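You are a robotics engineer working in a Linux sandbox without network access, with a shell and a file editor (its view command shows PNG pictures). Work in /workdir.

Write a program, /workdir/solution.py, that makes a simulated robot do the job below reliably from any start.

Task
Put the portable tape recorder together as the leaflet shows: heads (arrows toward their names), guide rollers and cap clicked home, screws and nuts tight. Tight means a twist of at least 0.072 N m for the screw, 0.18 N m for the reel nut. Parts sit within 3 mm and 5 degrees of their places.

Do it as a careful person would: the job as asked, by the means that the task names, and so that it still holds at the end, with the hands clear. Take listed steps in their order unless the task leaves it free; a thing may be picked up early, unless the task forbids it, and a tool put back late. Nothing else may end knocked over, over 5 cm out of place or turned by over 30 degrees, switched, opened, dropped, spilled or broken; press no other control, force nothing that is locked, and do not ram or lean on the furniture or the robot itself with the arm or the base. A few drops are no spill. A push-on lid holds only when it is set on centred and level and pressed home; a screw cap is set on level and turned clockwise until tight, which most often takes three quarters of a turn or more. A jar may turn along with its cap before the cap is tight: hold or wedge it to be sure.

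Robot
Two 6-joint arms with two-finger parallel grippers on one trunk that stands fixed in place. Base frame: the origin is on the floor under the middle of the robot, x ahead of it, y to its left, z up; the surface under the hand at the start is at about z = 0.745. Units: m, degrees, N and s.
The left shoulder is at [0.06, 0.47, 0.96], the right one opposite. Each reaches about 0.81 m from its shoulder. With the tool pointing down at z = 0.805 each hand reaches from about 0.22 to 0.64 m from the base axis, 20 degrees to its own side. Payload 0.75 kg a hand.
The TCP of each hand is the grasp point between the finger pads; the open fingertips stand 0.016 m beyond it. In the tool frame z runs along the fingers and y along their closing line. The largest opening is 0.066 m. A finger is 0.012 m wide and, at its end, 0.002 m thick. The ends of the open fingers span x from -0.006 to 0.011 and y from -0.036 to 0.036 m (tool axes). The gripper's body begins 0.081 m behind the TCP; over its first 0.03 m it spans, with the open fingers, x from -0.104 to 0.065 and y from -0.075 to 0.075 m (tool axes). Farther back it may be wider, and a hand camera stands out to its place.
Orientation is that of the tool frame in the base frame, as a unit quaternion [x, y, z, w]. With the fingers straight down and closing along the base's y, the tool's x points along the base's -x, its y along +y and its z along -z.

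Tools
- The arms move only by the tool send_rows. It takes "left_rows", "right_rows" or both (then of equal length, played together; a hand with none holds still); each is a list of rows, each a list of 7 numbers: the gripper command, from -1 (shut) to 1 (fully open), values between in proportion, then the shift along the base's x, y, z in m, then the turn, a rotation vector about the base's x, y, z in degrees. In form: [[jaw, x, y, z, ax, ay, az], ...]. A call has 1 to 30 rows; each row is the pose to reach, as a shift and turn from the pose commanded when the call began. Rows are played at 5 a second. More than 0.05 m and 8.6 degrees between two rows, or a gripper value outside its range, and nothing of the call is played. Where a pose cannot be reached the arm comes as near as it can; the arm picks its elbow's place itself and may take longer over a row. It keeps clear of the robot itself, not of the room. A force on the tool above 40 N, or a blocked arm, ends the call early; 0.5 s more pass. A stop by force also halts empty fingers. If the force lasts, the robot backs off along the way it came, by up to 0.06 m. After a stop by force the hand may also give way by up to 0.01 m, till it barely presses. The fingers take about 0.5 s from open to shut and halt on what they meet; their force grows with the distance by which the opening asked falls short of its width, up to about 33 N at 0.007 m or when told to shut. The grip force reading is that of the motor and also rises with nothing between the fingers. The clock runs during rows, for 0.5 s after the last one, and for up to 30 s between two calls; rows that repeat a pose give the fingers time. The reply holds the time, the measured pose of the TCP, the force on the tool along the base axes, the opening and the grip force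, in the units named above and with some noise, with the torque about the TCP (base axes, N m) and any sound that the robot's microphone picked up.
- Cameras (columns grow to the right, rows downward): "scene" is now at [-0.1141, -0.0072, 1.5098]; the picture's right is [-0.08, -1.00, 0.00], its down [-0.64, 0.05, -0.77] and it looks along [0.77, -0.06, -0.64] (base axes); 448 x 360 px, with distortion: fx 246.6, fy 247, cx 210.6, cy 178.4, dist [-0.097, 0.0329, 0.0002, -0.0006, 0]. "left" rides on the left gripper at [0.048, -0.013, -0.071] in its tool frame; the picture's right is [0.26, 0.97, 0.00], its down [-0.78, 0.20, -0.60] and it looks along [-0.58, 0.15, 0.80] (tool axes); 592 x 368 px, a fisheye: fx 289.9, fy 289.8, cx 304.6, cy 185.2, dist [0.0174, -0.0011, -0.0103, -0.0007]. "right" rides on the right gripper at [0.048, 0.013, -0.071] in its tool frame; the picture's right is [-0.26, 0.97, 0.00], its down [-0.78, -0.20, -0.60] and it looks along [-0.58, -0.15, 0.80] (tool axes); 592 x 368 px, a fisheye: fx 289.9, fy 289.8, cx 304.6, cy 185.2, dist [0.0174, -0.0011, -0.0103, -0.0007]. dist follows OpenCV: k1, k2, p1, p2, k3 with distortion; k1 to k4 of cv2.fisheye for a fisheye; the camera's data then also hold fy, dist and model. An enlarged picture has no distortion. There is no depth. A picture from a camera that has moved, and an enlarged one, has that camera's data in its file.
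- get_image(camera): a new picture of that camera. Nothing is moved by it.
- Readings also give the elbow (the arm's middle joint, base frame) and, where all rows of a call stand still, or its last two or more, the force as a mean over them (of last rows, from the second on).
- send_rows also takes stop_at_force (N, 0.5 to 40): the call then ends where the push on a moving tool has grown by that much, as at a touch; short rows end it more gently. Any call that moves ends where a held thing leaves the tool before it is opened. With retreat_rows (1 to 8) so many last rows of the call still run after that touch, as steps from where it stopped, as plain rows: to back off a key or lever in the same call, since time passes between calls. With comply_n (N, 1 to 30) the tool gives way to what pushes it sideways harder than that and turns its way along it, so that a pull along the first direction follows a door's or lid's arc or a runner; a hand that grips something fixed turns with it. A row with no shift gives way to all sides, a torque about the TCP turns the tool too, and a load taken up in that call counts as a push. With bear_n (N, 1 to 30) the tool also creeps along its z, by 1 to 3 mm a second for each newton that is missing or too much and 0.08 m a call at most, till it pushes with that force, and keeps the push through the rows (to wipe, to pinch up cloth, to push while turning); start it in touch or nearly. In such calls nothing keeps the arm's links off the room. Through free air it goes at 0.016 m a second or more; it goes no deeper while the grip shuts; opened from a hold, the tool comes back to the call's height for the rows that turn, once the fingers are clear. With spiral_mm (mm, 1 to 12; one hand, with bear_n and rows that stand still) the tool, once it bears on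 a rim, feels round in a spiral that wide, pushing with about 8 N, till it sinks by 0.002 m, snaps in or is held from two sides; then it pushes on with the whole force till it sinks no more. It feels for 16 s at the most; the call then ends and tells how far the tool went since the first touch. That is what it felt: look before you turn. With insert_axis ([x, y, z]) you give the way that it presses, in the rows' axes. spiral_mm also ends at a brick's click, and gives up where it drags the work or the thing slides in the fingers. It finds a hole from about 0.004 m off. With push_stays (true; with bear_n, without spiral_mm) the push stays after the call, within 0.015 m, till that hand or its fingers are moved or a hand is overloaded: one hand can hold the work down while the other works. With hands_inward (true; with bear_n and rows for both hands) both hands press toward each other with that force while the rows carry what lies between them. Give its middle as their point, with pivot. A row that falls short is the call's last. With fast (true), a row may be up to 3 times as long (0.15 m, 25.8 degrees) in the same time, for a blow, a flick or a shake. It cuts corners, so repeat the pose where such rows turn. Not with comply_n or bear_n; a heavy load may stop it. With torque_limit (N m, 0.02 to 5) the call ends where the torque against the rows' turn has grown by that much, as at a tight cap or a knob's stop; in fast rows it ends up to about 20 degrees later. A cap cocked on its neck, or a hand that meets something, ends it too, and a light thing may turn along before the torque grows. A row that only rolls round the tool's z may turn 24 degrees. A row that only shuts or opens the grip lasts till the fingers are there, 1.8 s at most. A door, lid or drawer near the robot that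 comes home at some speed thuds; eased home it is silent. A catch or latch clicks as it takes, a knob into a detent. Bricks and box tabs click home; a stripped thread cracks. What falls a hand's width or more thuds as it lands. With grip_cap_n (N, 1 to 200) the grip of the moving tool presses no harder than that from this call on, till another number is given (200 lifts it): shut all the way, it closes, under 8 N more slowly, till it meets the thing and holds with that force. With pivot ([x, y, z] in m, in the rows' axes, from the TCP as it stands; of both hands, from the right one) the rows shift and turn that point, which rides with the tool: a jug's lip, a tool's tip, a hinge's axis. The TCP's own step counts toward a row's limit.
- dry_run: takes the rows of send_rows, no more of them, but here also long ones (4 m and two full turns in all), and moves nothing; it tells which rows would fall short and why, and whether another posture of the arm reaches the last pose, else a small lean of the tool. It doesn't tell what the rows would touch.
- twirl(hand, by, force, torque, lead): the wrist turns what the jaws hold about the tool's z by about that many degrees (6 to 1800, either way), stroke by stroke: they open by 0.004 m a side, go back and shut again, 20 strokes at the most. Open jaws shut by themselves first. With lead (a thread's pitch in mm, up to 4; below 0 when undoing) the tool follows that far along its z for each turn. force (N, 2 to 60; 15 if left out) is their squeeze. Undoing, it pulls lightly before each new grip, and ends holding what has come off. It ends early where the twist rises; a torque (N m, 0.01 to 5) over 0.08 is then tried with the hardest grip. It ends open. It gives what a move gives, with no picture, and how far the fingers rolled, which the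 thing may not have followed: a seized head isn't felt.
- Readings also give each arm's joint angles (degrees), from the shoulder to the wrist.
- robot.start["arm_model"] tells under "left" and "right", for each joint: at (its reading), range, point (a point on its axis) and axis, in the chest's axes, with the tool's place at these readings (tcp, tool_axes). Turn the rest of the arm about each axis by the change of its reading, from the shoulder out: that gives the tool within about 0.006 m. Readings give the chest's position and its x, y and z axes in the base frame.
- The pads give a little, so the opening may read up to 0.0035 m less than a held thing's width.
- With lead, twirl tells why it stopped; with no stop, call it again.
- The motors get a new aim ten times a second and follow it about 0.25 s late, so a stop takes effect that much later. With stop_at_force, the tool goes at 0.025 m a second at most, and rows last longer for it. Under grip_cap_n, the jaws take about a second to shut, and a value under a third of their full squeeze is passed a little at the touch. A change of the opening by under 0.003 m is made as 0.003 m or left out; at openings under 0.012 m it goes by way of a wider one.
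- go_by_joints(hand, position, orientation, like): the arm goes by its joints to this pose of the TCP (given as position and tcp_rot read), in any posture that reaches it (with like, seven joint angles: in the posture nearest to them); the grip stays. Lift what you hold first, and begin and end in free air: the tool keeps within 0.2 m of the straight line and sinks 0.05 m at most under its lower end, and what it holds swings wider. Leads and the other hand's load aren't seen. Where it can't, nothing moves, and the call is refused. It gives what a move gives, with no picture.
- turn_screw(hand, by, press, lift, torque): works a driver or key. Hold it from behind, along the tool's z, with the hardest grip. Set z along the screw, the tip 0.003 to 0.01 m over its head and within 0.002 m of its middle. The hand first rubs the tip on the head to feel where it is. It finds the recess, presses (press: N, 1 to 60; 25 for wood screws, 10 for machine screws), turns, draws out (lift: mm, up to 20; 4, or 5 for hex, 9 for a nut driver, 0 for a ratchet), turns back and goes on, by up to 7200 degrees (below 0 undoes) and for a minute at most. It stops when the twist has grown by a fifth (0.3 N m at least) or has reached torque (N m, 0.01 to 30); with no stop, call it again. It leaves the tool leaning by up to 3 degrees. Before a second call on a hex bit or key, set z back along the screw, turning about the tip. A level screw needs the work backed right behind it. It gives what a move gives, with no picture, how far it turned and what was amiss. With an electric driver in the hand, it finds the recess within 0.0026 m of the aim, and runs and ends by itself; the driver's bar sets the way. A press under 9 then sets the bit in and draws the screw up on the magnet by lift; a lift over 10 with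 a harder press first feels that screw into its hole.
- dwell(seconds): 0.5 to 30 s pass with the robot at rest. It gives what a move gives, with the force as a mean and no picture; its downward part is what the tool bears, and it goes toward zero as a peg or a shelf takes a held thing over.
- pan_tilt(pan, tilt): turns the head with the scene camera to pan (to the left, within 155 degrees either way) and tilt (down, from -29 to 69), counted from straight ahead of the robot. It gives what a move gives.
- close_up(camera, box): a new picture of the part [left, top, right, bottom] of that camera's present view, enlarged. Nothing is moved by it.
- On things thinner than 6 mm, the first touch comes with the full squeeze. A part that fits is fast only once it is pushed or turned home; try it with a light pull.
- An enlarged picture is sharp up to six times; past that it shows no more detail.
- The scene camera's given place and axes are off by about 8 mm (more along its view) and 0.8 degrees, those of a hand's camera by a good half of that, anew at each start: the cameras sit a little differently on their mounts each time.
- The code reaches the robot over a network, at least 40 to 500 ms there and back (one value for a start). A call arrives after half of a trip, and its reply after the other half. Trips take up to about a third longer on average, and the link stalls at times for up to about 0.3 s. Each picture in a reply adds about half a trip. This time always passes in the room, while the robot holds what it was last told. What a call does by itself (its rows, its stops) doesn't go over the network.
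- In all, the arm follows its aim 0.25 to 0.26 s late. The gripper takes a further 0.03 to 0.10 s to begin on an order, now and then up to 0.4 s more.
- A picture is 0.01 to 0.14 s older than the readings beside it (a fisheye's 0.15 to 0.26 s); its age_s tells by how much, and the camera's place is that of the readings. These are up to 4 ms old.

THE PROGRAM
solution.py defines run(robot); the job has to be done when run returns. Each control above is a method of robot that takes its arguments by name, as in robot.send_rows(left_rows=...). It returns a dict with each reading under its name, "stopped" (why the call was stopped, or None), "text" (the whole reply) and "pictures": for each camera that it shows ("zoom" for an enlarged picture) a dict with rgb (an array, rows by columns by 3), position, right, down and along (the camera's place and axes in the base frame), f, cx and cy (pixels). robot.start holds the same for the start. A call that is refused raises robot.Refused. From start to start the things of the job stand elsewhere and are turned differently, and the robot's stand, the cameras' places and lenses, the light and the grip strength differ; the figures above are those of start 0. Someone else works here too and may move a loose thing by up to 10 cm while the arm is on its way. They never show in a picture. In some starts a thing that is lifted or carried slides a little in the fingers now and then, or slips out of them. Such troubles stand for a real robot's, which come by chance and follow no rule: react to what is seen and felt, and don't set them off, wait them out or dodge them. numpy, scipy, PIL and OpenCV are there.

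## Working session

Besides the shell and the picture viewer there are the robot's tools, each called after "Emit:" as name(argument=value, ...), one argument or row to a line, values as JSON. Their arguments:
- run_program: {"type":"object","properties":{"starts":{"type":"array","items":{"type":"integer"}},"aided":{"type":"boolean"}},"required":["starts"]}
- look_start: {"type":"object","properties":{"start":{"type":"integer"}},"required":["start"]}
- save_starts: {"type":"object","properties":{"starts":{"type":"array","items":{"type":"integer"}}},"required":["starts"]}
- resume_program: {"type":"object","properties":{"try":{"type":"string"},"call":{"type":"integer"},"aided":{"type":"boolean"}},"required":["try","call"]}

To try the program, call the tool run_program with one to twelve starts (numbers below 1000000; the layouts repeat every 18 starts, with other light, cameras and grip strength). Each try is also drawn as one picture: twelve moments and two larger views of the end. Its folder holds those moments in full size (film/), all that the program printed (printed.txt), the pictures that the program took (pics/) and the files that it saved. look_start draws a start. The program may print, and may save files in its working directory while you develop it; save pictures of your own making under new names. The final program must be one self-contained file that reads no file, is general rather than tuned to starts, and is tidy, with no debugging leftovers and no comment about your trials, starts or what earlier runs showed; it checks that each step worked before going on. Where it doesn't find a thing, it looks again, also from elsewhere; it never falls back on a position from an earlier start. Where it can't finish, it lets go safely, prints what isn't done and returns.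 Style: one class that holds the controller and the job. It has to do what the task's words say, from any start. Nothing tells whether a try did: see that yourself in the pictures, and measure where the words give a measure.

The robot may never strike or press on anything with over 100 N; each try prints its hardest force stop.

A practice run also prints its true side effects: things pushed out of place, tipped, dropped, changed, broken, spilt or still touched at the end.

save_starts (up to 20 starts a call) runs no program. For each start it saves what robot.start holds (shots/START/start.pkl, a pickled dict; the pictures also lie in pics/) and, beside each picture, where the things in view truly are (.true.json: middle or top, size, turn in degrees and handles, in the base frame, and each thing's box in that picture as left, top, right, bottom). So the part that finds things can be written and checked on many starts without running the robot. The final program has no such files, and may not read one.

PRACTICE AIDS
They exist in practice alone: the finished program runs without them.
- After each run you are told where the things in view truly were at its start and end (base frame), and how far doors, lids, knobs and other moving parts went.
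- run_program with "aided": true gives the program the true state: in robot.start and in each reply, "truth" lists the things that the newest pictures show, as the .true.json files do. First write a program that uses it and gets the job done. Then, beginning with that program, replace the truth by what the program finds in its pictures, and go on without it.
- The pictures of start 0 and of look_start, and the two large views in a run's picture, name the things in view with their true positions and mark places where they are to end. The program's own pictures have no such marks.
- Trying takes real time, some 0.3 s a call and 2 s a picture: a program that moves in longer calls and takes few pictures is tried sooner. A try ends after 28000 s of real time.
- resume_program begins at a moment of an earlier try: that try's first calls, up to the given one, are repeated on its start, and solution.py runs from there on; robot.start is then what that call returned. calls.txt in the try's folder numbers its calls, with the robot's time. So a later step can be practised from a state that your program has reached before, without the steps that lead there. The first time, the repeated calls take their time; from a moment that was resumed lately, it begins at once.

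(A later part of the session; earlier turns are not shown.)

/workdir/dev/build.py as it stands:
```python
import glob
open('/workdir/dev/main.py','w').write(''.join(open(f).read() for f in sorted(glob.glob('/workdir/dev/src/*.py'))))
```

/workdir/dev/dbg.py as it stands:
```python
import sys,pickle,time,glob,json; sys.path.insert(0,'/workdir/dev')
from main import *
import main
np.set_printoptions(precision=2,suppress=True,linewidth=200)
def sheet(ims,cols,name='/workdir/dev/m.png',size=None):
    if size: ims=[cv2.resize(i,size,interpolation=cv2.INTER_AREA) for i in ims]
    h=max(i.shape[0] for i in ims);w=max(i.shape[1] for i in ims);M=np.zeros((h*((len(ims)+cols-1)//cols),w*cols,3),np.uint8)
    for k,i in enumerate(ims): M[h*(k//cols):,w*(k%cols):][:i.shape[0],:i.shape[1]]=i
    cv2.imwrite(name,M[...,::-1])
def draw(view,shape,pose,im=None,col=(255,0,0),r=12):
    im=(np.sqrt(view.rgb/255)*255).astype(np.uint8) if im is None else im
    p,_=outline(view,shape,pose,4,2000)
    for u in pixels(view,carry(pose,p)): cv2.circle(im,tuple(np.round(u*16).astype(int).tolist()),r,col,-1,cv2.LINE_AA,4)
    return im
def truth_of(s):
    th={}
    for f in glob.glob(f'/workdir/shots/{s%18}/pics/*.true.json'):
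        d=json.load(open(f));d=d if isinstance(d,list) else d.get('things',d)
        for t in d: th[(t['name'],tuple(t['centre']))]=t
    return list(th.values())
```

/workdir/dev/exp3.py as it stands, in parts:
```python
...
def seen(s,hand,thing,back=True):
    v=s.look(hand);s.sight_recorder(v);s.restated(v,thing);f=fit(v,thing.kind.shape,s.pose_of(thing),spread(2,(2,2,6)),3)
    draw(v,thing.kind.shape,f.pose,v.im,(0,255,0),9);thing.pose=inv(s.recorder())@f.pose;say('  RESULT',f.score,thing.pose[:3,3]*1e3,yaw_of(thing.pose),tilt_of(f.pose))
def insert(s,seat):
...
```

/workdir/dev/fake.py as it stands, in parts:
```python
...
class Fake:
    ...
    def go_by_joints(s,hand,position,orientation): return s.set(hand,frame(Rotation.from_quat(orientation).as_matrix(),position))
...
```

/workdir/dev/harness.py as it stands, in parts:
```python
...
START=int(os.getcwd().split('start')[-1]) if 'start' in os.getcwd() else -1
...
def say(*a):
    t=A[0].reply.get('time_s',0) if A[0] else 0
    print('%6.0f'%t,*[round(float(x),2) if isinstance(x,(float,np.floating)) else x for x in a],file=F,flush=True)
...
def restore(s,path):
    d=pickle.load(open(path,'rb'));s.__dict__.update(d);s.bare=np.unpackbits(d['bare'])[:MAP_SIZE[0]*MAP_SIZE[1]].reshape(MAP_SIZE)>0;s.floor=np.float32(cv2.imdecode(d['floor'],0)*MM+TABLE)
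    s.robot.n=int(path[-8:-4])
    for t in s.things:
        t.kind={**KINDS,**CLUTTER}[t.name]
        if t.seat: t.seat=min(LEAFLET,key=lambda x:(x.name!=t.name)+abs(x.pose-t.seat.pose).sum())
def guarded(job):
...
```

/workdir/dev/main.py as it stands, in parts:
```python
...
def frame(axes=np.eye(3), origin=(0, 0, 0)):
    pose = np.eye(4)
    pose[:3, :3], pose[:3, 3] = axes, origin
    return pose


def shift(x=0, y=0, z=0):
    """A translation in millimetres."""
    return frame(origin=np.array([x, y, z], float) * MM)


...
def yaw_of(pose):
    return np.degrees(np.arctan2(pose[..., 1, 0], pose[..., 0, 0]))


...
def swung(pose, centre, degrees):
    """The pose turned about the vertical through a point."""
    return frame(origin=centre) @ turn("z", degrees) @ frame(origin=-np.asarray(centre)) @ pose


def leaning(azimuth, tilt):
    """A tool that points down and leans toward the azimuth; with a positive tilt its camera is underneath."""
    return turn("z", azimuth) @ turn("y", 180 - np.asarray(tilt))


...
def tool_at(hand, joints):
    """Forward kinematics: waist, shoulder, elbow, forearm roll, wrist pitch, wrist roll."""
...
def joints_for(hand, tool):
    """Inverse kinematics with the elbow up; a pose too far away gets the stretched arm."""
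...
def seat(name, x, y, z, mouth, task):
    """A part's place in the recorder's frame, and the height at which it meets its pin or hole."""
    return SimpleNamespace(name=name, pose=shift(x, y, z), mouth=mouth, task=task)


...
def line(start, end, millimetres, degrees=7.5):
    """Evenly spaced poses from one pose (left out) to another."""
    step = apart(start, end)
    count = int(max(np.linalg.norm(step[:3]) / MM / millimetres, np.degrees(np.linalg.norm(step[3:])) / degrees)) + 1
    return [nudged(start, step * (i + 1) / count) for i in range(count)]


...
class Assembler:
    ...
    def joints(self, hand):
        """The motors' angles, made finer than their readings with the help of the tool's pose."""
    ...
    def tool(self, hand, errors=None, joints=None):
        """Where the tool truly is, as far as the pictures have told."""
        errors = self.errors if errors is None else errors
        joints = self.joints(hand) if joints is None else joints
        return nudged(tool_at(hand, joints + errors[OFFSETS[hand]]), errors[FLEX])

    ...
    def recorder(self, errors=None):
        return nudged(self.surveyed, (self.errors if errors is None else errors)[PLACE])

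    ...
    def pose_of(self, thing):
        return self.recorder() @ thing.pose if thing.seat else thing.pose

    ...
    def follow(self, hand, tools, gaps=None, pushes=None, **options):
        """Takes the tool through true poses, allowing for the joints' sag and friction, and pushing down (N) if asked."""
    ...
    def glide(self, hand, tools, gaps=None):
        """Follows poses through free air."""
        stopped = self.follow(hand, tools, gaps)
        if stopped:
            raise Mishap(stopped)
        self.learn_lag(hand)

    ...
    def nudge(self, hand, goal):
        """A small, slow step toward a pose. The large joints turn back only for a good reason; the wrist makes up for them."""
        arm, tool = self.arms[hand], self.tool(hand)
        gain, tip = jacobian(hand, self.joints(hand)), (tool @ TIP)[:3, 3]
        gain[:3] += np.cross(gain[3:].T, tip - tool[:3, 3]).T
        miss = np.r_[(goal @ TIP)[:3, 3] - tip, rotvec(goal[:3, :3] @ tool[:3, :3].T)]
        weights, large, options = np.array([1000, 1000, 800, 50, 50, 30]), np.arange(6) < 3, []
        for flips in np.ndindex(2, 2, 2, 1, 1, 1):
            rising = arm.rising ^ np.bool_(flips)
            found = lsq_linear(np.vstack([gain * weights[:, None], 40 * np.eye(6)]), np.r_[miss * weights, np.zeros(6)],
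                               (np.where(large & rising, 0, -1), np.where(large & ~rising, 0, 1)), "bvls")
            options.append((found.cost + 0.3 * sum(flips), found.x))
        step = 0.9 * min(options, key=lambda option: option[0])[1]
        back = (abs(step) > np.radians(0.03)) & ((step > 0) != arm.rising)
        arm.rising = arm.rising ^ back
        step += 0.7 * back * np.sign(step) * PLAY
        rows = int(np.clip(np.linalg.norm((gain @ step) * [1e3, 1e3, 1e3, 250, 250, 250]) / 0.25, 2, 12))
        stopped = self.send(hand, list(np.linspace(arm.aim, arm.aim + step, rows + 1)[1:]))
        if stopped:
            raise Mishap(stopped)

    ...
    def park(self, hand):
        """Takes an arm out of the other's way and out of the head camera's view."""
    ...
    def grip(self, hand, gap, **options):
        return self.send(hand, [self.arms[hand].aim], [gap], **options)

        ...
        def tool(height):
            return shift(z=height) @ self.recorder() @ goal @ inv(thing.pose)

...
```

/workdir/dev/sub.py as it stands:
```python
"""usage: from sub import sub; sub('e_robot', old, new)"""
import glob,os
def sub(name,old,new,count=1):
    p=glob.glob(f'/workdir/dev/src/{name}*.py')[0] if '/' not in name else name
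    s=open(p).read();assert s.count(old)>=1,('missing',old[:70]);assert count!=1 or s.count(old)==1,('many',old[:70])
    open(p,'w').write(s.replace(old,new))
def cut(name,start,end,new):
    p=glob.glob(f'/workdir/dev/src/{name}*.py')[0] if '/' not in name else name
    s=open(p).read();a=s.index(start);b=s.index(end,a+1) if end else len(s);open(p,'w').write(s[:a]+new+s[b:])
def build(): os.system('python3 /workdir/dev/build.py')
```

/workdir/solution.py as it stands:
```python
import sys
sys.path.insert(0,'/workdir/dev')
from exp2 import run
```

```bash
cd /workdir; cut -c1-220 runs/017_start5/log.txt
```

```text
     2 far lag [ 0.04 -0.63 -0.88 -0.17 -0.14  0.54] q [-20.04  44.75  53.24   0.17  83.67  -0.54] None
     3 down lag [ 0.02 -0.64  0.17 -0.19 -0.39  0.22] q [-20.02  45.54  54.6    0.19  80.72  -0.22] None
     4 same lag [ 0.02 -0.64  0.08 -0.19 -0.28  0.22] q [-20.02  45.54  54.69   0.19  80.62  -0.22] None
     5 same lag [ 0.04 -0.68  0.07 -0.18 -0.27  0.22] q [-20.04  45.57  54.7    0.18  80.6   -0.22] None
     6   grip 30 -> 30.1 0.1
     6 grip lag [ 0.01 -0.68 -0.37 -0.1   0.23  0.21] q [-20.01  45.57  55.14   0.1   80.11  -0.21] None
     7   grip 0 -> 0.0 25.7
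     7 grip lag [ 0.03 -0.79 -0.39  0.07 -0.22  0.2 ] q [-20.03  45.69  55.16  -0.07  80.56  -0.2 ] None
    12 joint 1 0.05 [0.03 0.04 0.07 0.1  0.11] all [ 0.02  0.11 -0.12 -0.03 -0.05  0.01] lag [ 0.01 -0.65 -0.27  0.1  -0.17  0.19]
    16 joint 4 0.1 [-0.17 -0.3   0.47  0.5 ] all [ 0.01  0.16  0.18  0.1   0.5  -0.  ] lag [-0.   -0.8  -0.46  0.01 -0.27  0.2 ]
    23 joint 4 -0.1 [-0.01 -0.12 -0.14 -0.11 -0.72 -1.01 -1.01] all [ 0.01  0.3  -0.11  0.01 -1.01  0.  ] lag [-0.01 -1.1  -0.34 -0.01  0.03  0.19]
    28 joint 3 0.1 [-0.01 -0.01 -0.01  0.37  0.37] all [-0.    0.02  0.02  0.37  0.01  0.08] lag [-0.   -1.12 -0.37  0.12  0.02  0.12]
    36 joint 3 -0.1 [-0.    0.01  0.01  0.01  0.01 -0.37 -0.37 -0.37] all [-0.01 -0.01  0.19 -0.37 -0.29  0.02] lag [ 0.01 -1.11 -0.56 -0.3   0.31  0.1 ]
    41 joint 2 0.15 [ 0.   -0.01  0.08  0.26  0.3 ] all [-0.01 -0.    0.3  -0.1   0.22  0.  ] lag [ 0.02 -1.11 -0.11 -0.2   0.09  0.09]
    48 joint 2 -0.15 [ 0.01 -0.23 -0.21 -0.21 -0.63 -0.68 -0.68] all [-0.    0.04 -0.68 -0.01  0.19 -0.  ] lag [ 0.02 -1.15 -0.48 -0.19 -0.1   0.09]
    53 joint 0 0.1 [0.   0.   0.01 0.14 0.16] all [ 0.16  0.04 -0.14 -0.    0.28 -0.03] lag [ 0.37 -1.19 -0.34 -0.18 -0.38  0.12]
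    60 joint 0 -0.1 [ 0.01  0.03  0.03  0.03  0.02 -0.01 -0.12] all [-0.12  0.05 -0.08  0.03 -0.48 -0.  ] lag [-0.22 -1.24 -0.25 -0.21  0.11  0.12]
    68 joint 1 -0.25 [-0.04 -0.01 -0.02 -0.05 -0.1  -0.46 -0.52 -0.9 ] all [-0.05 -0.9   0.1  -0.13  0.3   0.2 ] lag [-0.17 -2.34 -0.35 -0.08 -0.19 -0.08]
    76 joint 1 0.25 [-0.1  -0.14 -0.12 -0.1  -0.11 -0.13 -0.07  0.26] all [-0.03  0.26  0.08  0.02 -0.13 -0.07] lag [-0.14 -0.6  -0.43 -0.1  -0.06 -0.  ]
    77   grip 30 -> 30.1 0.0
    77 grip lag [-0.12 -0.63 -0.44 -0.09 -0.04  0.  ] q [-20.08  45.78  54.91  -0.21  80.08  -0.  ] None
    78 z0.800 lag [-0.14 -0.57  0.03 -0.03 -0.28  0.03] q [-20.06  51.07  59.9   -0.29  69.5    0.03] None
    78     [0.5758, 0.2807, 0.7947] [0.4, 0.0, 2.2]
    79 z0.770 lag [-0.13 -0.62  0.04 -0.01 -0.22  0.09] q [-20.07  53.93  60.51  -0.31  66.02  -0.01] None
    79     [0.5755, 0.2806, 0.7643] [0.9, -0.8, 1.4]
    80 z0.760 lag [-0.13  0.1  -0.03 -0.03 -0.68  0.1 ] q [-20.07  54.23  60.61  -0.3   65.41  -0.01] None
    80     [0.5759, 0.2805, 0.7609] [-3.2, 2.0, 11.2]
    81 z0.755 lag [-0.14  0.61 -0.06 -0.04 -1.12  0.1 ] q [-20.06  54.25  60.64  -0.29  65.34  -0.01] None
    81     [0.576, 0.2806, 0.7607] [-8.4, 3.6, 16.2]
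    82 z0.750 lag [-0.14  1.12 -0.08 -0.04 -1.61  0.1 ] q [-20.06  54.27  60.62  -0.29  65.32  -0.  ] None
    82     [0.5762, 0.2806, 0.7605] [-12.1, 4.8, 21.7]
    83 z0.745 lag [-0.16  1.66 -0.12 -0.03 -2.09  0.09] q [-20.04  54.28  60.61  -0.3   65.31   0.  ] None
    83     [0.5763, 0.2806, 0.7604] [-17.0, 6.2, 27.0]
    84 z0.740 lag [-0.18  2.23 -0.19 -0.04 -2.55  0.09] q [-20.02  54.27  60.61  -0.29  65.29   0.01] None
    84     [0.5764, 0.2808, 0.7605] [-20.8, 7.7, 31.0]
    84   ## 84 ['stopped (left hand): the force on the tool passed its limit at 44 N (the readings are from after the stop); the commanded pose is now the measured one']
    86 z0.730 lag [-0.16  3.4  -0.39 -0.02 -3.7   0.1 ] q [-20.04  54.23  60.6   -0.31  65.51   0.  ] stopped (left hand): the force on the tool passed its limit at 44 N (the readings are from after the stop); the comman
    86     [0.5758, 0.2807, 0.761] [-3.8, 0.9, 4.5]
    87 up lag [-0.14 -2.33 -0.74  0.01  0.08 -0.02] q [-20.06  46.67  52.68  -0.31  83.29   0.01] None
    87 end [0. 0. 0. 0. 0. 0.] [0. 0. 0. 0. 0. 0.] [0. 0. 0. 0. 0. 0.] [0. 0. 0. 0. 0. 0.] [0. 0. 0. 0. 0. 0.] cpu 1.37
```

```bash
cd /workdir; cat > dev/exp2.py <<'EOF'
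from harness import *
D=np.degrees;R=np.radians
def job(s):
    h='left'
    P=frame(origin=(.06+.55,.47,.88))@leaning(0,0);P=swung(P,SHOULDER[h],-20);a=s.arms[h]
    def rep(tag): say(tag,'lag',D(a.aim-s.joints(h)),'q',D(s.joints(h)),s.reply['stopped'])
    def gbj(q,like=True):
        P=tool_at(h,q);L=np.insert(D(q)*(-1,1,1,-1,1,-1),2,0)
        s.reply=s.robot.go_by_joints(hand=h,position=P[:3,3].tolist(),orientation=Rotation.from_matrix(P[:3,:3]).as_quat().tolist(),**(dict(like=L.tolist()) if like else {}));a.aim=q.copy()
    e=np.eye(6)
    for mode in ('like','detour'):
        gbj(joints_for(h,shift(z=20)@P));rep('far');gbj(joints_for(h,P));rep('down')
        for j,st,n in ((1,.05,5),(4,.1,6),(4,-.1,8),(3,.1,6),(3,-.1,8),(2,.15,5),(2,-.15,8),(0,.1,6)):
            out=[];q0=s.joints(h)
            for i in range(n):
                q=a.aim+R(st)*e[j]
                if mode=='detour': gbj(q-R(.6)*e[1],False)
                gbj(q,mode=='like');out.append(D(s.joints(h)-q0)[j])
            say('joint',j,st,np.array(out),'all',D(s.joints(h)-q0),'lag',D(a.aim-s.joints(h)))
        for g in (30,0,30,20): s.grip(h,g);rep('grip')
        for g in range(3): s.grip(h,20);rep('hold')
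    say(s.reply['text'])
run=guarded(job)
EOF
```

```text
(no output)
```

Emit:
run_program(
  starts=[5],
  aided=true,
)

```text
start 5: the program ran to its end; ended at 176 s after 174 calls; force stops 0; side effects: none; picture: runs/018_start5/film.png
truly, at the start (base frame, m): portable tape recorder middle [0.515, 0.05, 0.798], turned -90.0 degrees; head cover middle [0.36, -0.007, 0.762], turned -89.0 degrees; reel table middle [0.393, 0.313, 0.752], turned 175.0 degrees; empty reel middle [0.682, 0.363, 0.75], turned -66.0 degrees; reel table middle [0.356, -0.251, 0.752], turned 171.0 degrees; empty reel middle [0.549, -0.207, 0.75], turned 145.0 degrees; capstan sleeve middle [0.342, -0.138, 0.755], turned 36.0 degrees; pinch roller middle [0.43, -0.186, 0.753], turned 171.0 degrees; erase head middle [0.328, 0.106, 0.754], turned -154.0 degrees; record head middle [0.515, 0.281, 0.754], turned 165.0 degrees; playback head middle [0.427, 0.46, 0.754], turned -93.0 degrees; screw middle [0.351, -0.105, 0.748], turned -116.0 degrees; screw middle [0.298, 0.059, 0.748], turned -85.0 degrees; guide roller middle [0.493, 0.45, 0.754], turned 150.0 degrees; guide roller middle [0.263, -0.291, 0.754], turned -76.0 degrees; roller cap middle [0.245, -0.04, 0.751], turned 43.0 degrees
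truly, at the end (base frame, m): portable tape recorder middle [0.515, 0.05, 0.798], turned -90.0 degrees; head cover middle [0.36, -0.007, 0.762], turned -89.0 degrees; reel table middle [0.393, 0.313, 0.752], turned 175.0 degrees; empty reel middle [0.682, 0.363, 0.75], turned -66.0 degrees; reel table middle [0.356, -0.251, 0.752], turned 171.0 degrees; empty reel middle [0.549, -0.207, 0.75], turned 145.0 degrees; capstan sleeve middle [0.342, -0.138, 0.755], turned 36.0 degrees; pinch roller middle [0.43, -0.186, 0.753], turned 171.0 degrees; erase head middle [0.328, 0.106, 0.754], turned -154.0 degrees; record head middle [0.515, 0.281, 0.754], turned 165.0 degrees; playback head middle [0.427, 0.46, 0.754], turned -93.0 degrees; screw middle [0.351, -0.105, 0.748], turned -116.0 degrees; screw middle [0.298, 0.059, 0.748], turned -85.0 degrees; guide roller middle [0.493, 0.45, 0.754], turned 150.0 degrees; guide roller middle [0.263, -0.291, 0.754], turned -76.0 degrees; roller cap middle [0.245, -0.04, 0.751], turned 43.0 degrees
```

```bash
cd /workdir; grep -v "  grip" runs/018_start5/log.txt | cut -c1-220
```

```text
     2 far lag [ 0.01 -0.62 -0.96 -0.18 -0.21  0.59] q [-20.01  44.74  53.32   0.18  83.74  -0.59] None
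     3 down lag [-0.01 -0.68  0.17 -0.2  -0.44  0.41] q [-19.99  45.58  54.6    0.2   80.77  -0.41] None
     8 joint 1 0.05 [0.06 0.08 0.09 0.16 0.14] all [-0.01  0.14  0.4  -0.01 -0.46 -0.  ] lag [-0.   -0.57 -0.23 -0.19  0.02  0.42]
    14 joint 4 0.1 [-0.01  0.04  0.1   0.41  0.38  0.49] all [-0.01  0.09  0.09 -0.1   0.49  0.42] lag [ 0.   -0.67 -0.32 -0.09  0.13 -0.01]
    22 joint 4 -0.1 [-0.02 -0.02 -0.02  0.14 -0.1  -0.11 -0.19 -0.19] all [ 0.    0.25  0.02 -0.01 -0.19  0.  ] lag [ 0.   -0.91 -0.34 -0.08 -0.48 -0.01]
    28 joint 3 0.1 [0.   0.   0.   0.32 0.32 0.32] all [ 0.01  0.07 -0.15  0.32 -0.02 -0.02] lag [-0.   -0.98 -0.19  0.2  -0.46  0.01]
    35 joint 3 -0.1 [ 0.    0.    0.01  0.01  0.01  0.01 -0.4  -0.4 ] all [-0.02  0.06 -0.01 -0.4  -0.55 -0.02] lag [ 0.02 -1.04 -0.18 -0.19  0.09  0.04]
    40 joint 2 0.15 [0.08 0.35 0.48 1.04 1.18] all [ 0.05  0.02  1.18 -0.2  -0.32  0.03] lag [-0.03 -1.06 -0.61  0.01  0.41  0.  ]
    48 joint 2 -0.15 [ 0.04  0.04 -0.49 -0.54 -0.59 -1.11 -1.14 -1.17] all [-0.01  0.01 -1.17  0.03  0.58 -0.01] lag [-0.02 -1.08 -0.64 -0.02 -0.16  0.01]
    54 joint 0 0.1 [ 0.   -0.01 -0.01  0.07  0.18  0.3 ] all [ 0.3   0.03 -0.33  0.07  0.23  0.09] lag [ 0.28 -1.11 -0.32 -0.09 -0.4  -0.08]
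    55 grip lag [ 0.27 -1.11 -0.31 -0.09 -0.39 -0.08] q [-19.67  46.26  54.63  -0.11  80.53   0.08] None
    56 grip lag [ 0.26 -1.12 -0.3  -0.08 -0.39 -0.04] q [-19.66  46.27  54.62  -0.12  80.52   0.04] None
    58 grip lag [ 0.24 -1.12 -0.31 -0.07 -0.39 -0.05] q [-19.64  46.26  54.62  -0.13  80.53   0.05] None
    59 grip lag [ 0.23 -1.13 -0.3  -0.08 -0.38  0.01] q [-19.63  46.27  54.62  -0.12  80.52  -0.01] None
    60 hold lag [ 0.23 -1.12 -0.31 -0.09 -0.36  0.01] q [-19.63  46.27  54.62  -0.11  80.49  -0.01] None
    61 hold lag [ 0.22 -1.12 -0.3  -0.09 -0.35  0.01] q [-19.62  46.27  54.61  -0.11  80.49  -0.01] None
    62 hold lag [ 0.22 -1.12 -0.3  -0.09 -0.35  0.01] q [-19.62  46.27  54.62  -0.11  80.49  -0.01] None
    63 far lag [-0.38 -2.18 -0.7   0.13 -0.02  0.01] q [-19.62  46.29  53.05  -0.13  83.55  -0.01] None
    64 down lag [-0.22 -1.38  0.27  0.   -0.45 -0.01] q [-19.78  46.28  54.49  -0.    80.79   0.01] None
    74 joint 1 0.05 [ 0.   -0.01 -0.05 -0.04 -0.04] all [-0.06 -0.04  0.52 -0.03 -0.44 -0.02] lag [-0.16 -1.09 -0.25  0.03 -0.01  0.01]
    86 joint 4 0.1 [0.28 0.36 0.17 0.26 0.56 0.67] all [-0.04 -0.06  0.    0.01  0.67 -0.02] lag [-0.12 -1.03 -0.25  0.02 -0.09  0.03]
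   102 joint 4 -0.1 [-0.31 -0.59 -0.79 -0.58 -0.59 -0.58 -0.72 -0.81] all [-0.04 -0.03  0.18  0.   -0.81  0.03] lag [-0.09 -1.   -0.43  0.01 -0.07 -0.  ]
   114 joint 3 0.1 [0.02 0.29 0.21 0.5  0.49 0.48] all [-0.02 -0.04 -0.06  0.48 -0.01 -0.04] lag [-0.07 -0.96 -0.37  0.13 -0.06  0.04]
   130 joint 3 -0.1 [ 0.01  0.02 -0.   -0.27 -0.25 -0.27 -0.57 -0.56] all [-0.03 -0.02  0.13 -0.56 -0.35  0.03] lag [-0.04 -0.94 -0.5  -0.11  0.28  0.01]
   140 joint 2 0.15 [0.06 0.29 0.44 0.79 0.76] all [-0.    0.01  0.76 -0.11  0.36 -0.04] lag [-0.04 -0.95 -0.51 -0.   -0.07  0.05]
   156 joint 2 -0.15 [-0.31 -0.7  -0.68 -0.68 -0.67 -0.71 -1.41 -1.39] all [-0.02 -0.02 -1.39 -0.01 -0.19  0.04] lag [-0.02 -0.93 -0.32  0.01  0.12  0.01]
   168 joint 0 0.1 [0.02 0.03 0.04 0.13 0.24 0.33] all [ 0.33 -0.02  0.05 -0.01 -0.04  0.06] lag [ 0.25 -0.91 -0.37  0.02  0.15 -0.05]
   169 grip lag [ 0.2  -0.91 -0.4   0.09  0.11 -0.07] q [-19.6   46.06  54.72  -0.29  80.02   0.07] None
   170 grip lag [ 0.21 -0.92 -0.4   0.12 -0.29 -0.07] q [-19.61  46.07  54.71  -0.32  80.43   0.07] None
   172 grip lag [ 0.21 -0.93 -0.39  0.11 -0.15 -0.07] q [-19.61  46.08  54.7   -0.31  80.29   0.07] None
   173 grip lag [ 0.21 -0.91 -0.39  0.1   0.02 -0.07] q [-19.61  46.06  54.7   -0.3   80.12   0.07] None
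   174 hold lag [ 0.21 -0.92 -0.38  0.09  0.13 -0.07] q [-19.61  46.07  54.7   -0.29  80.01   0.07] None
   175 hold lag [ 0.2  -0.93 -0.4   0.09  0.12 -0.08] q [-19.6   46.07  54.71  -0.29  80.01   0.08] None
   176 hold lag [ 0.19 -0.97 -0.38  0.09  0.12 -0.08] q [-19.59  46.11  54.69  -0.29  80.02   0.08] None
   176 time_s: 175.6
left_position: [0.5773, 0.2848, 0.8688]
left_tcp_rot: [0.17, 0.985, -0.001, -0.007]
left_ft_force: [0.4, -1.0, 1.3]
left_mean force: [2.17, -0.98, 0.95]
left_moment: [0.04, 0.06, 0.08]
left_width: 0.02
left_gripper_force: 0.1
left_joint angles: [19.6, 46.2, 0.0, 54.7, 0.3, 80.0, -0.1]
left_elbow: [0.3031, 0.3839, 1.1251]
right_position: [0.3433, -0.077, 0.9813]
right_tcp_rot: [-0.004, 1.0, -0.01, -0.009]
right_ft_force: [0.5, 0.7, -0.1]
right_mean force: [-0.05, 0.09, -0.32]
right_moment: [0.01, -0.02, -0.04]
right_width: 0.0659
right_gripper_force: 0.1
right_joint angles: [54.1, 27.3, 0.0, 66.1, 0.2, 88.1, 53.6]
right_elbow: [0.1721, -0.315, 1.199]
left joints allow a turn about the tool's z of: [170.0, -170.0]
chest position: [-0.0, 0.0001, 0.9599]
chest axes: [[1.0, 0.0, 0.0], [0.0, 1.0, 0.0], [0.0, 0.0, 1.0]]
head pan, tilt: [-4.4, 51.6]
   176 end [0. 0. 0. 0. 0. 0.] [0. 0. 0. 0. 0. 0.] [0. 0. 0. 0. 0. 0.] [0. 0. 0. 0. 0. 0.] [0. 0. 0. 0. 0. 0.] cpu 1.68
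```

```bash
cd /workdir; cat > dev/exp2.py <<'EOF'
from harness import *
D=np.degrees;R=np.radians
def job(s):
    h='left';a=s.arms[h];s.park('right');mode=[5,23,41,59].index(START)
    send=s.send
    def gbj(q):
        P=tool_at(h,q);L=np.insert(D(q)*(-1,1,1,-1,1,-1),2,0)
        s.reply=s.robot.go_by_joints(hand=h,position=P[:3,3].tolist(),orientation=Rotation.from_matrix(P[:3,:3]).as_quat().tolist(),like=L.tolist());a.aim=q.copy()
    def nudge(goal):
        if mode==2:
            P=tool_at(h,a.aim);P[:3,3]+=.8*((goal-s.tool(h))@TIP)[:3,3];send(h,[joints_for(h,P)]);return
        if mode==1: s.send=lambda hand,aims: gbj(aims[-1])
        elif mode==0: s.send=lambda hand,aims: send(h,aims[-1:])
        elif mode==3: s.send=lambda hand,aims: send(h,aims[-1:],fast=True,stop_at_force=40)
        s.nudge(h,goal);s.send=send
    for r,az,lean in ((.45,0,0),(.56,0,0),(.60,0,25),(.58,60,50),(.70,0,45),(.5,0,-20)):
        P=swung(frame(origin=(.06+r,.47,.86))@leaning(az,lean),SHOULDER[h],10)
        gbj(joints_for(h,shift(z=40)@P));a.lag=LAG.copy()
        s.glide(h,line(s.tool(h),shift(z=25)@P,6));s.glide(h,line(s.tool(h),shift(z=15)@P,4));out=[];E=[]
        for i in range(14):
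            G=shift(z=13.5-1.5*max(i-3,0))@P;nudge(G);m=((s.tool(h)-G)@TIP)[:3,3]*1e3;out.append('%.1f/%.1f'%(np.hypot(*m[:2]),m[2]));E.append(m)
        E=np.array(E)[2:];say(mode,r,lean,'rms',np.sqrt((E[:,:2]**2).sum(1).mean()),np.sqrt((E[:,2]**2).mean()),' '.join(out))
run=guarded(job)
EOF
```

```text
(no output)
```

Emit:
run_program(
  starts=[5,23,41,59],
  aided=true,
)

```text
start 5: the program ran to its end; ended at 115 s after 103 calls; force stops 0; side effects: none; picture: runs/019_start5/film.png
truly, at the start (base frame, m): portable tape recorder middle [0.515, 0.05, 0.798], turned -90.0 degrees; head cover middle [0.36, -0.007, 0.762], turned -89.0 degrees; reel table middle [0.393, 0.313, 0.752], turned 175.0 degrees; empty reel middle [0.682, 0.363, 0.75], turned -66.0 degrees; reel table middle [0.356, -0.251, 0.752], turned 171.0 degrees; empty reel middle [0.549, -0.207, 0.75], turned 145.0 degrees; capstan sleeve middle [0.342, -0.138, 0.755], turned 36.0 degrees; pinch roller middle [0.43, -0.186, 0.753], turned 171.0 degrees; erase head middle [0.328, 0.106, 0.754], turned -154.0 degrees; record head middle [0.515, 0.281, 0.754], turned 165.0 degrees; playback head middle [0.427, 0.46, 0.754], turned -93.0 degrees; screw middle [0.351, -0.105, 0.748], turned -116.0 degrees; screw middle [0.298, 0.059, 0.748], turned -85.0 degrees; guide roller middle [0.493, 0.45, 0.754], turned 150.0 degrees; guide roller middle [0.263, -0.291, 0.754], turned -76.0 degrees; roller cap middle [0.245, -0.04, 0.751], turned 43.0 degrees
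truly, at the end (base frame, m): portable tape recorder middle [0.515, 0.05, 0.798], turned -90.0 degrees; head cover middle [0.36, -0.007, 0.762], turned -89.0 degrees; reel table middle [0.393, 0.313, 0.752], turned 175.0 degrees; empty reel middle [0.682, 0.363, 0.75], turned -66.0 degrees; reel table middle [0.356, -0.251, 0.752], turned 171.0 degrees; empty reel middle [0.549, -0.207, 0.75], turned 145.0 degrees; capstan sleeve middle [0.342, -0.138, 0.755], turned 36.0 degrees; pinch roller middle [0.43, -0.186, 0.753], turned 171.0 degrees; erase head middle [0.328, 0.106, 0.754], turned -154.0 degrees; record head middle [0.515, 0.281, 0.754], turned 165.0 degrees; playback head middle [0.427, 0.46, 0.754], turned -93.0 degrees; screw middle [0.351, -0.105, 0.748], turned -116.0 degrees; screw middle [0.298, 0.059, 0.748], turned -85.0 degrees; guide roller middle [0.493, 0.45, 0.754], turned 150.0 degrees; guide roller middle [0.263, -0.291, 0.754], turned -76.0 degrees; roller cap middle [0.245, -0.04, 0.751], turned 43.0 degrees

start 23: the program ran to its end; ended at 99 s after 103 calls; force stops 0; side effects: none; picture: runs/019_start23/film.png
truly, at the start (base frame, m): portable tape recorder middle [0.515, 0.05, 0.798], turned -90.0 degrees; head cover middle [0.36, -0.007, 0.762], turned -89.0 degrees; reel table middle [0.393, 0.313, 0.752], turned 175.0 degrees; empty reel middle [0.682, 0.363, 0.75], turned -66.0 degrees; reel table middle [0.356, -0.251, 0.752], turned 171.0 degrees; empty reel middle [0.549, -0.207, 0.75], turned 145.0 degrees; capstan sleeve middle [0.342, -0.138, 0.755], turned 36.0 degrees; pinch roller middle [0.43, -0.186, 0.753], turned 171.0 degrees; erase head middle [0.328, 0.106, 0.754], turned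 -154.0 degrees; record head middle [0.515, 0.281, 0.754], turned 165.0 degrees; playback head middle [0.427, 0.46, 0.754], turned -93.0 degrees; screw middle [0.351, -0.105, 0.748], turned -116.0 degrees; screw middle [0.298, 0.059, 0.748], turned -85.0 degrees; guide roller middle [0.493, 0.45, 0.754], turned 150.0 degrees; guide roller middle [0.263, -0.291, 0.754], turned -76.0 degrees; roller cap middle [0.245, -0.04, 0.751], turned 43.0 degrees
truly, at the end (base frame, m): portable tape recorder middle [0.515, 0.05, 0.798], turned -90.0 degrees; head cover middle [0.36, -0.007, 0.762], turned -89.0 degrees; reel table middle [0.393, 0.313, 0.752], turned 175.0 degrees; empty reel middle [0.682, 0.363, 0.75], turned -66.0 degrees; reel table middle [0.356, -0.251, 0.752], turned 171.0 degrees; empty reel middle [0.549, -0.207, 0.75], turned 145.0 degrees; capstan sleeve middle [0.342, -0.138, 0.755], turned 36.0 degrees; pinch roller middle [0.43, -0.186, 0.753], turned 171.0 degrees; erase head middle [0.328, 0.106, 0.754], turned -154.0 degrees; record head middle [0.515, 0.281, 0.754], turned 165.0 degrees; playback head middle [0.427, 0.46, 0.754], turned -93.0 degrees; screw middle [0.351, -0.105, 0.748], turned -116.0 degrees; screw middle [0.298, 0.059, 0.748], turned -85.0 degrees; guide roller middle [0.493, 0.45, 0.754], turned 150.0 degrees; guide roller middle [0.263, -0.291, 0.754], turned -76.0 degrees; roller cap middle [0.245, -0.04, 0.751], turned 43.0 degrees

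start 41: the program ran to its end; ended at 97 s after 103 calls; force stops 0; side effects: none; picture: runs/019_start41/film.png
truly, at the start (base frame, m): portable tape recorder middle [0.515, 0.05, 0.798], turned -90.0 degrees; head cover middle [0.36, -0.007, 0.762], turned -89.0 degrees; reel table middle [0.393, 0.313, 0.752], turned 175.0 degrees; empty reel middle [0.682, 0.363, 0.75], turned -66.0 degrees; reel table middle [0.356, -0.251, 0.752], turned 171.0 degrees; empty reel middle [0.549, -0.207, 0.75], turned 145.0 degrees; capstan sleeve middle [0.342, -0.138, 0.755], turned 36.0 degrees; pinch roller middle [0.43, -0.186, 0.753], turned 171.0 degrees; erase head middle [0.328, 0.106, 0.754], turned -154.0 degrees; record head middle [0.515, 0.281, 0.754], turned 165.0 degrees; playback head middle [0.427, 0.46, 0.754], turned -93.0 degrees; screw middle [0.351, -0.105, 0.748], turned -116.0 degrees; screw middle [0.298, 0.059, 0.748], turned -85.0 degrees; guide roller middle [0.493, 0.45, 0.754], turned 150.0 degrees; guide roller middle [0.263, -0.291, 0.754], turned -76.0 degrees; roller cap middle [0.245, -0.04, 0.751], turned 43.0 degrees
truly, at the end (base frame, m): portable tape recorder middle [0.515, 0.05, 0.798], turned -90.0 degrees; head cover middle [0.36, -0.007, 0.762], turned -89.0 degrees; reel table middle [0.393, 0.313, 0.752], turned 175.0 degrees; empty reel middle [0.682, 0.363, 0.75], turned -66.0 degrees; reel table middle [0.356, -0.251, 0.752], turned 171.0 degrees; empty reel middle [0.549, -0.207, 0.75], turned 145.0 degrees; capstan sleeve middle [0.342, -0.138, 0.755], turned 36.0 degrees; pinch roller middle [0.43, -0.186, 0.753], turned 171.0 degrees; erase head middle [0.328, 0.106, 0.754], turned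 -154.0 degrees; record head middle [0.515, 0.281, 0.754], turned 165.0 degrees; playback head middle [0.427, 0.46, 0.754], turned -93.0 degrees; screw middle [0.351, -0.105, 0.748], turned -116.0 degrees; screw middle [0.298, 0.059, 0.748], turned -85.0 degrees; guide roller middle [0.493, 0.45, 0.754], turned 150.0 degrees; guide roller middle [0.263, -0.291, 0.754], turned -76.0 degrees; roller cap middle [0.245, -0.04, 0.751], turned 43.0 degrees

start 59: the program ran to its end; ended at 105 s after 103 calls; force stops 0; side effects: none; picture: runs/019_start59/film.png
truly, at the start (base frame, m): portable tape recorder middle [0.515, 0.05, 0.798], turned -90.0 degrees; head cover middle [0.36, -0.007, 0.762], turned -89.0 degrees; reel table middle [0.393, 0.313, 0.752], turned 175.0 degrees; empty reel middle [0.682, 0.363, 0.75], turned -66.0 degrees; reel table middle [0.356, -0.251, 0.752], turned 171.0 degrees; empty reel middle [0.549, -0.207, 0.75], turned 145.0 degrees; capstan sleeve middle [0.342, -0.138, 0.755], turned 36.0 degrees; pinch roller middle [0.43, -0.186, 0.753], turned 171.0 degrees; erase head middle [0.328, 0.106, 0.754], turned -154.0 degrees; record head middle [0.515, 0.281, 0.754], turned 165.0 degrees; playback head middle [0.427, 0.46, 0.754], turned -93.0 degrees; screw middle [0.351, -0.105, 0.748], turned -116.0 degrees; screw middle [0.298, 0.059, 0.748], turned -85.0 degrees; guide roller middle [0.493, 0.45, 0.754], turned 150.0 degrees; guide roller middle [0.263, -0.291, 0.754], turned -76.0 degrees; roller cap middle [0.245, -0.04, 0.751], turned 43.0 degrees
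truly, at the end (base frame, m): portable tape recorder middle [0.515, 0.05, 0.798], turned -90.0 degrees; head cover middle [0.36, -0.007, 0.762], turned -89.0 degrees; reel table middle [0.393, 0.313, 0.752], turned 175.0 degrees; empty reel middle [0.682, 0.363, 0.75], turned -66.0 degrees; reel table middle [0.356, -0.251, 0.752], turned 171.0 degrees; empty reel middle [0.549, -0.207, 0.75], turned 145.0 degrees; capstan sleeve middle [0.342, -0.138, 0.755], turned 36.0 degrees; pinch roller middle [0.43, -0.186, 0.753], turned 171.0 degrees; erase head middle [0.328, 0.106, 0.754], turned -154.0 degrees; record head middle [0.515, 0.281, 0.754], turned 165.0 degrees; playback head middle [0.427, 0.46, 0.754], turned -93.0 degrees; screw middle [0.298, 0.059, 0.748], turned -85.0 degrees; guide roller middle [0.493, 0.45, 0.754], turned 150.0 degrees; guide roller middle [0.263, -0.291, 0.754], turned -76.0 degrees; roller cap middle [0.245, -0.04, 0.751], turned 43.0 degrees; reel nut middle [0.399, 0.234, 0.752], turned 97.0 degrees
```

```bash
cd /workdir; cat runs/019_start*/log.txt | grep -v " end " | cut -c8-220
```

```text
1 0.45 0 rms 0.72 1.06 3.5/-2.3 1.8/-0.6 0.6/-0.4 0.3/-0.4 0.2/1.2 0.9/0.8 1.1/1.3 0.5/-1.1 0.1/-0.1 0.1/0.7 1.3/1.7 0.3/-1.3 1.0/0.2 0.9/1.7
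1 0.56 0 rms 0.98 0.84 2.6/-1.3 0.8/-0.2 0.5/0.1 1.8/0.1 1.4/1.8 1.0/1.4 1.0/0.5 0.4/0.3 0.4/0.1 0.7/0.3 1.3/1.2 1.1/-1.0 0.5/-0.2 0.3/-0.7
1 0.6 25 rms 1.05 2.14 1.8/-0.7 1.4/-0.4 0.5/0.1 1.0/0.4 1.2/2.6 1.3/3.3 1.1/4.5 0.7/0.3 0.7/0.4 0.7/0.6 2.3/-3.3 0.3/-1.2 0.7/0.7 0.6/1.9
1 0.58 50 rms 1.04 0.82 0.4/-0.9 0.8/-0.9 0.7/-1.2 1.0/0.2 1.2/-0.9 2.4/-0.8 0.6/0.2 0.4/1.7 0.6/0.5 0.8/-0.3 1.3/-0.2 0.9/1.2 0.6/-0.5 0.2/0.5
1 0.7 45 rms 1.06 2.06 1.8/-4.4 2.1/-4.4 0.2/-2.3 0.3/-2.1 0.4/-0.4 0.3/1.2 0.8/3.4 1.6/1.3 0.5/3.6 2.1/3.4 1.6/0.2 0.7/-0.7 0.7/-0.0 1.4/1.1
1 0.5 -20 rms 0.77 1.36 0.5/-0.0 0.6/-0.3 0.2/-0.8 0.9/-0.5 0.8/1.3 1.1/0.7 1.0/0.3 0.4/-0.3 0.7/1.3 0.2/2.9 1.2/2.3 1.0/1.2 0.1/1.1 0.5/1.1
2 0.45 0 rms 1.41 1.19 0.5/0.0 0.7/-0.6 0.8/-0.7 1.3/-1.0 1.6/-0.8 1.9/-1.1 0.7/0.8 0.6/0.6 0.7/0.5 1.7/2.0 2.9/2.6 1.5/0.9 0.2/-0.3 0.5/0.9
2 0.56 0 rms 1.49 2.89 1.4/-3.0 2.3/-2.0 0.9/0.3 0.8/0.4 0.7/1.2 1.7/2.5 2.2/1.6 1.1/-4.6 1.7/-3.1 1.6/1.0 0.2/4.1 1.4/3.6 2.8/3.0 0.7/-4.3
2 0.6 25 rms 0.75 2.06 2.2/2.6 2.6/1.1 1.7/0.8 0.1/0.6 0.1/2.0 1.1/3.7 0.2/1.9 0.6/2.9 0.4/2.5 0.5/2.1 0.7/2.8 0.8/1.6 0.6/0.3 0.6/0.2
2 0.58 50 rms 1.41 1.75 1.1/-0.1 1.3/-0.9 1.2/-1.9 1.2/-2.1 1.2/-0.7 1.1/0.8 0.8/2.2 0.6/1.4 1.7/2.7 1.1/1.7 1.3/-0.0 1.3/0.7 1.9/-1.4 2.6/-3.0
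2 0.7 45 rms 1.5 1.81 1.4/0.2 1.2/-0.7 1.7/-2.1 2.3/-2.4 2.6/-2.2 1.4/0.1 0.7/-0.1 0.8/1.3 1.8/3.7 1.5/2.9 0.8/-0.2 1.0/0.3 1.0/0.5 1.1/-0.4
2 0.5 -20 rms 1.25 2.66 0.2/1.4 0.2/1.3 0.1/-0.6 0.1/-0.7 0.2/0.6 0.2/2.1 1.2/2.4 0.8/-1.4 1.0/-0.2 1.1/1.4 0.5/3.3 1.0/4.6 3.6/4.5 0.5/-4.2
0 0.45 0 rms 0.89 0.9 0.3/-0.7 0.4/-0.9 0.2/-1.2 1.5/-1.3 1.1/-0.6 1.5/0.8 0.3/0.3 0.2/1.4 0.5/1.2 0.6/0.4 0.5/0.8 0.7/0.5 1.3/-0.7 0.7/-0.8
0 0.56 0 rms 1.45 2.09 1.4/-2.8 1.6/-2.3 1.5/-0.8 0.2/-0.1 0.3/1.7 1.7/3.3 0.9/1.3 0.5/2.8 2.2/3.2 0.9/1.1 1.5/-0.4 2.7/-3.4 1.2/0.8 1.6/2.2
0 0.6 25 rms 1.22 1.2 1.9/-0.4 1.2/-2.7 0.6/-0.5 0.6/0.4 0.7/2.2 0.3/-0.5 0.2/0.2 3.1/2.8 1.0/-0.3 1.0/-1.4 0.9/0.2 0.6/1.0 1.4/0.9 1.2/0.1
0 0.58 50 rms 1.05 1.88 0.0/-0.6 0.4/-0.1 1.3/-2.1 1.1/-2.0 0.2/0.1 0.6/1.9 1.5/3.1 1.1/0.5 0.4/1.8 1.0/-2.4 1.2/-2.1 1.0/-0.5 1.6/1.6 0.3/2.1
0 0.7 45 rms 1.11 1.6 1.6/-2.3 1.6/-2.6 0.1/-0.6 1.0/0.6 0.9/1.9 1.1/0.6 0.3/0.9 1.4/2.9 1.7/-2.4 1.2/-1.1 0.6/-0.2 2.2/2.8 0.5/1.3 0.2/-0.3
0 0.5 -20 rms 1.22 1.58 1.4/1.9 0.6/0.1 0.5/0.3 0.5/0.4 0.3/1.9 1.5/1.9 1.6/-2.7 2.4/-0.5 0.3/0.5 1.7/1.5 0.7/-2.3 0.8/-0.4 1.1/1.5 1.3/2.2
3 0.45 0 rms 1.14 1.16 0.5/-0.6 1.0/-1.5 2.3/-1.6 0.3/-1.3 0.4/0.0 0.4/1.7 1.1/1.2 0.1/0.8 1.1/-0.4 1.0/-0.3 1.4/-0.6 0.6/0.8 0.6/1.3 2.0/2.0
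3 0.56 0 rms 1.01 1.85 0.6/-0.5 2.3/-2.1 0.5/-1.9 1.2/-1.9 0.9/-0.1 1.1/0.5 0.5/2.3 0.8/2.8 1.8/3.9 0.4/0.8 0.5/1.5 1.8/-1.3 0.9/-0.1 0.5/-0.7
3 0.6 25 rms 1.11 1.5 0.0/-0.4 0.3/-0.6 0.4/-1.7 2.1/-3.5 0.7/-0.5 1.5/1.3 0.3/-0.0 0.3/1.4 0.8/1.0 0.8/1.6 0.7/-1.5 0.5/-0.1 1.0/-1.6 2.1/0.6
3 0.58 50 rms 1.14 1.78 0.4/-0.6 1.3/-1.4 1.4/-1.7 0.9/-0.9 0.9/1.9 0.3/2.3 2.3/-3.7 1.4/-1.7 0.9/-0.4 0.5/0.7 0.4/2.0 1.5/0.5 1.0/1.6 0.6/1.2
3 0.7 45 rms 1.15 2.34 2.6/2.8 1.2/-0.8 1.3/-2.9 1.3/-2.1 0.9/0.5 0.8/2.1 1.9/-2.7 0.6/-0.1 0.8/1.9 0.1/3.1 0.4/2.1 1.2/0.6 2.0/-4.9 1.1/0.3
3 0.5 -20 rms 0.85 1.6 0.4/0.9 0.3/0.9 0.6/0.4 1.3/-1.8 1.4/-0.3 0.6/0.8 0.7/0.9 0.4/2.1 0.9/2.9 1.0/-1.3 1.0/0.0 0.6/1.6 0.1/2.9 0.8/0.3
```

```bash
cd /workdir; cat > /tmp/e.py <<'EOF'
import sys;sys.path.insert(0,'/workdir/dev')
from sub import *
cut('e_robot','        rows = int(np.clip(np.linalg.norm((gain @ step)','        if stopped:','''        stopped = self.send(hand, [arm.aim + step])
''')
build()
EOF
python3 /tmp/e.py
cat > dev/exp4.py <<'EOF'
from harness import *
from exp3 import seen
def job(s):
    restore(s,'/workdir/runs/015_start5/state0101.pkl');hand='left'
    thing=[t for t in s.things if t.seat][0];k=thing.kind;c=(s.recorder()@thing.seat.pose)[:3,3]
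    T0=s.tool(hand);P0=s.pose_of(thing)
    def see(): thing.pose=inv(s.recorder())@s.tool(hand)@inv(T0)@P0;seen(s,hand,thing);say('   truth',[(t['centre'],t['yaw']) for t in s.reply.get('truth',[]) if t['name']=='record head'])
    def twist(to):
        T=s.tool(hand);by=to-yaw_of(thing.pose);s.follow(hand,[swung(T,c,a) for a in np.linspace(0,by,int(abs(by)/4)+3)[1:]]);say('F',s.reply[hand+'_ft_force'],s.reply[hand+'_moment']);see()
    for yaw in (-25,-14,-7):
        twist(yaw);T=s.tool(hand);snap=False
        for p in (8,14,18,22,25):
            r=s.follow(hand,[s.tool(hand)]*3,pushes=np.linspace(p-4,p,3));say('  press',p,(s.tool(hand)[:3,3]-T[:3,3])*1e3,s.reply[hand+'_ft_force'])
            if 'snap' in s.reply['text']: snap=True;break
        s.follow(hand,[s.tool(hand)]*2);see()
        if snap: break
    twist(0);twist(15);s.grip(hand,30);see();say(s.reply.keys())
run=guarded(job)
EOF
sed -i 's/exp2/exp4/' solution.py
```

```text
(no output)
```

Emit:
resume_program(
  try="015_start5",
  call=101,
  aided=true,
)

```text
start 5: the program ran to its end; ended at 260 s after 42 calls; force stops 0; side effects: none; picture: runs/020_start5/film.png
truly, at the start (base frame, m): portable tape recorder middle [0.515, 0.05, 0.798], turned -90.0 degrees; head cover middle [0.36, -0.007, 0.762], turned -89.0 degrees; reel table middle [0.393, 0.313, 0.752], turned 175.0 degrees; empty reel middle [0.682, 0.363, 0.75], turned -66.0 degrees; reel table middle [0.356, -0.251, 0.752], turned 171.0 degrees; empty reel middle [0.549, -0.207, 0.75], turned 145.0 degrees; capstan sleeve middle [0.342, -0.138, 0.755], turned 36.0 degrees; pinch roller middle [0.43, -0.186, 0.753], turned 171.0 degrees; erase head middle [0.328, 0.106, 0.754], turned -154.0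 degrees; record head middle [0.515, 0.281, 0.754], turned 165.0 degrees; playback head middle [0.427, 0.46, 0.754], turned -93.0 degrees; screw middle [0.351, -0.105, 0.748], turned -116.0 degrees; screw middle [0.298, 0.059, 0.748], turned -85.0 degrees; guide roller middle [0.493, 0.45, 0.754], turned 150.0 degrees; guide roller middle [0.263, -0.291, 0.754], turned -76.0 degrees; roller cap middle [0.245, -0.04, 0.751], turned 43.0 degrees
truly, at the end (base frame, m): portable tape recorder middle [0.515, 0.05, 0.798], turned -90.0 degrees; head cover middle [0.36, -0.007, 0.762], turned -89.0 degrees; reel table middle [0.393, 0.313, 0.752], turned 175.0 degrees; empty reel middle [0.682, 0.363, 0.75], turned -66.0 degrees; reel table middle [0.356, -0.251, 0.752], turned 171.0 degrees; empty reel middle [0.549, -0.207, 0.75], turned 145.0 degrees; pinch roller middle [0.43, -0.186, 0.753], turned 171.0 degrees; erase head middle [0.328, 0.106, 0.754], turned -154.0 degrees; record head middle [0.46, 0.068, 0.829], turned -76.0 degrees; playback head middle [0.427, 0.46, 0.754], turned -93.0 degrees; guide roller middle [0.493, 0.45, 0.754], turned 150.0 degrees; guide roller middle [0.263, -0.291, 0.754], turned -76.0 degrees; roller cap middle [0.245, -0.04, 0.751], turned 43.0 degrees; reel nut middle [0.399, 0.234, 0.752], turned 97.0 degrees; reel nut middle [0.344, -0.314, 0.752], turned -166.0 degrees; cross screwdriver middle [0.294, -0.076, 0.76], turned -88.0 degrees
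```

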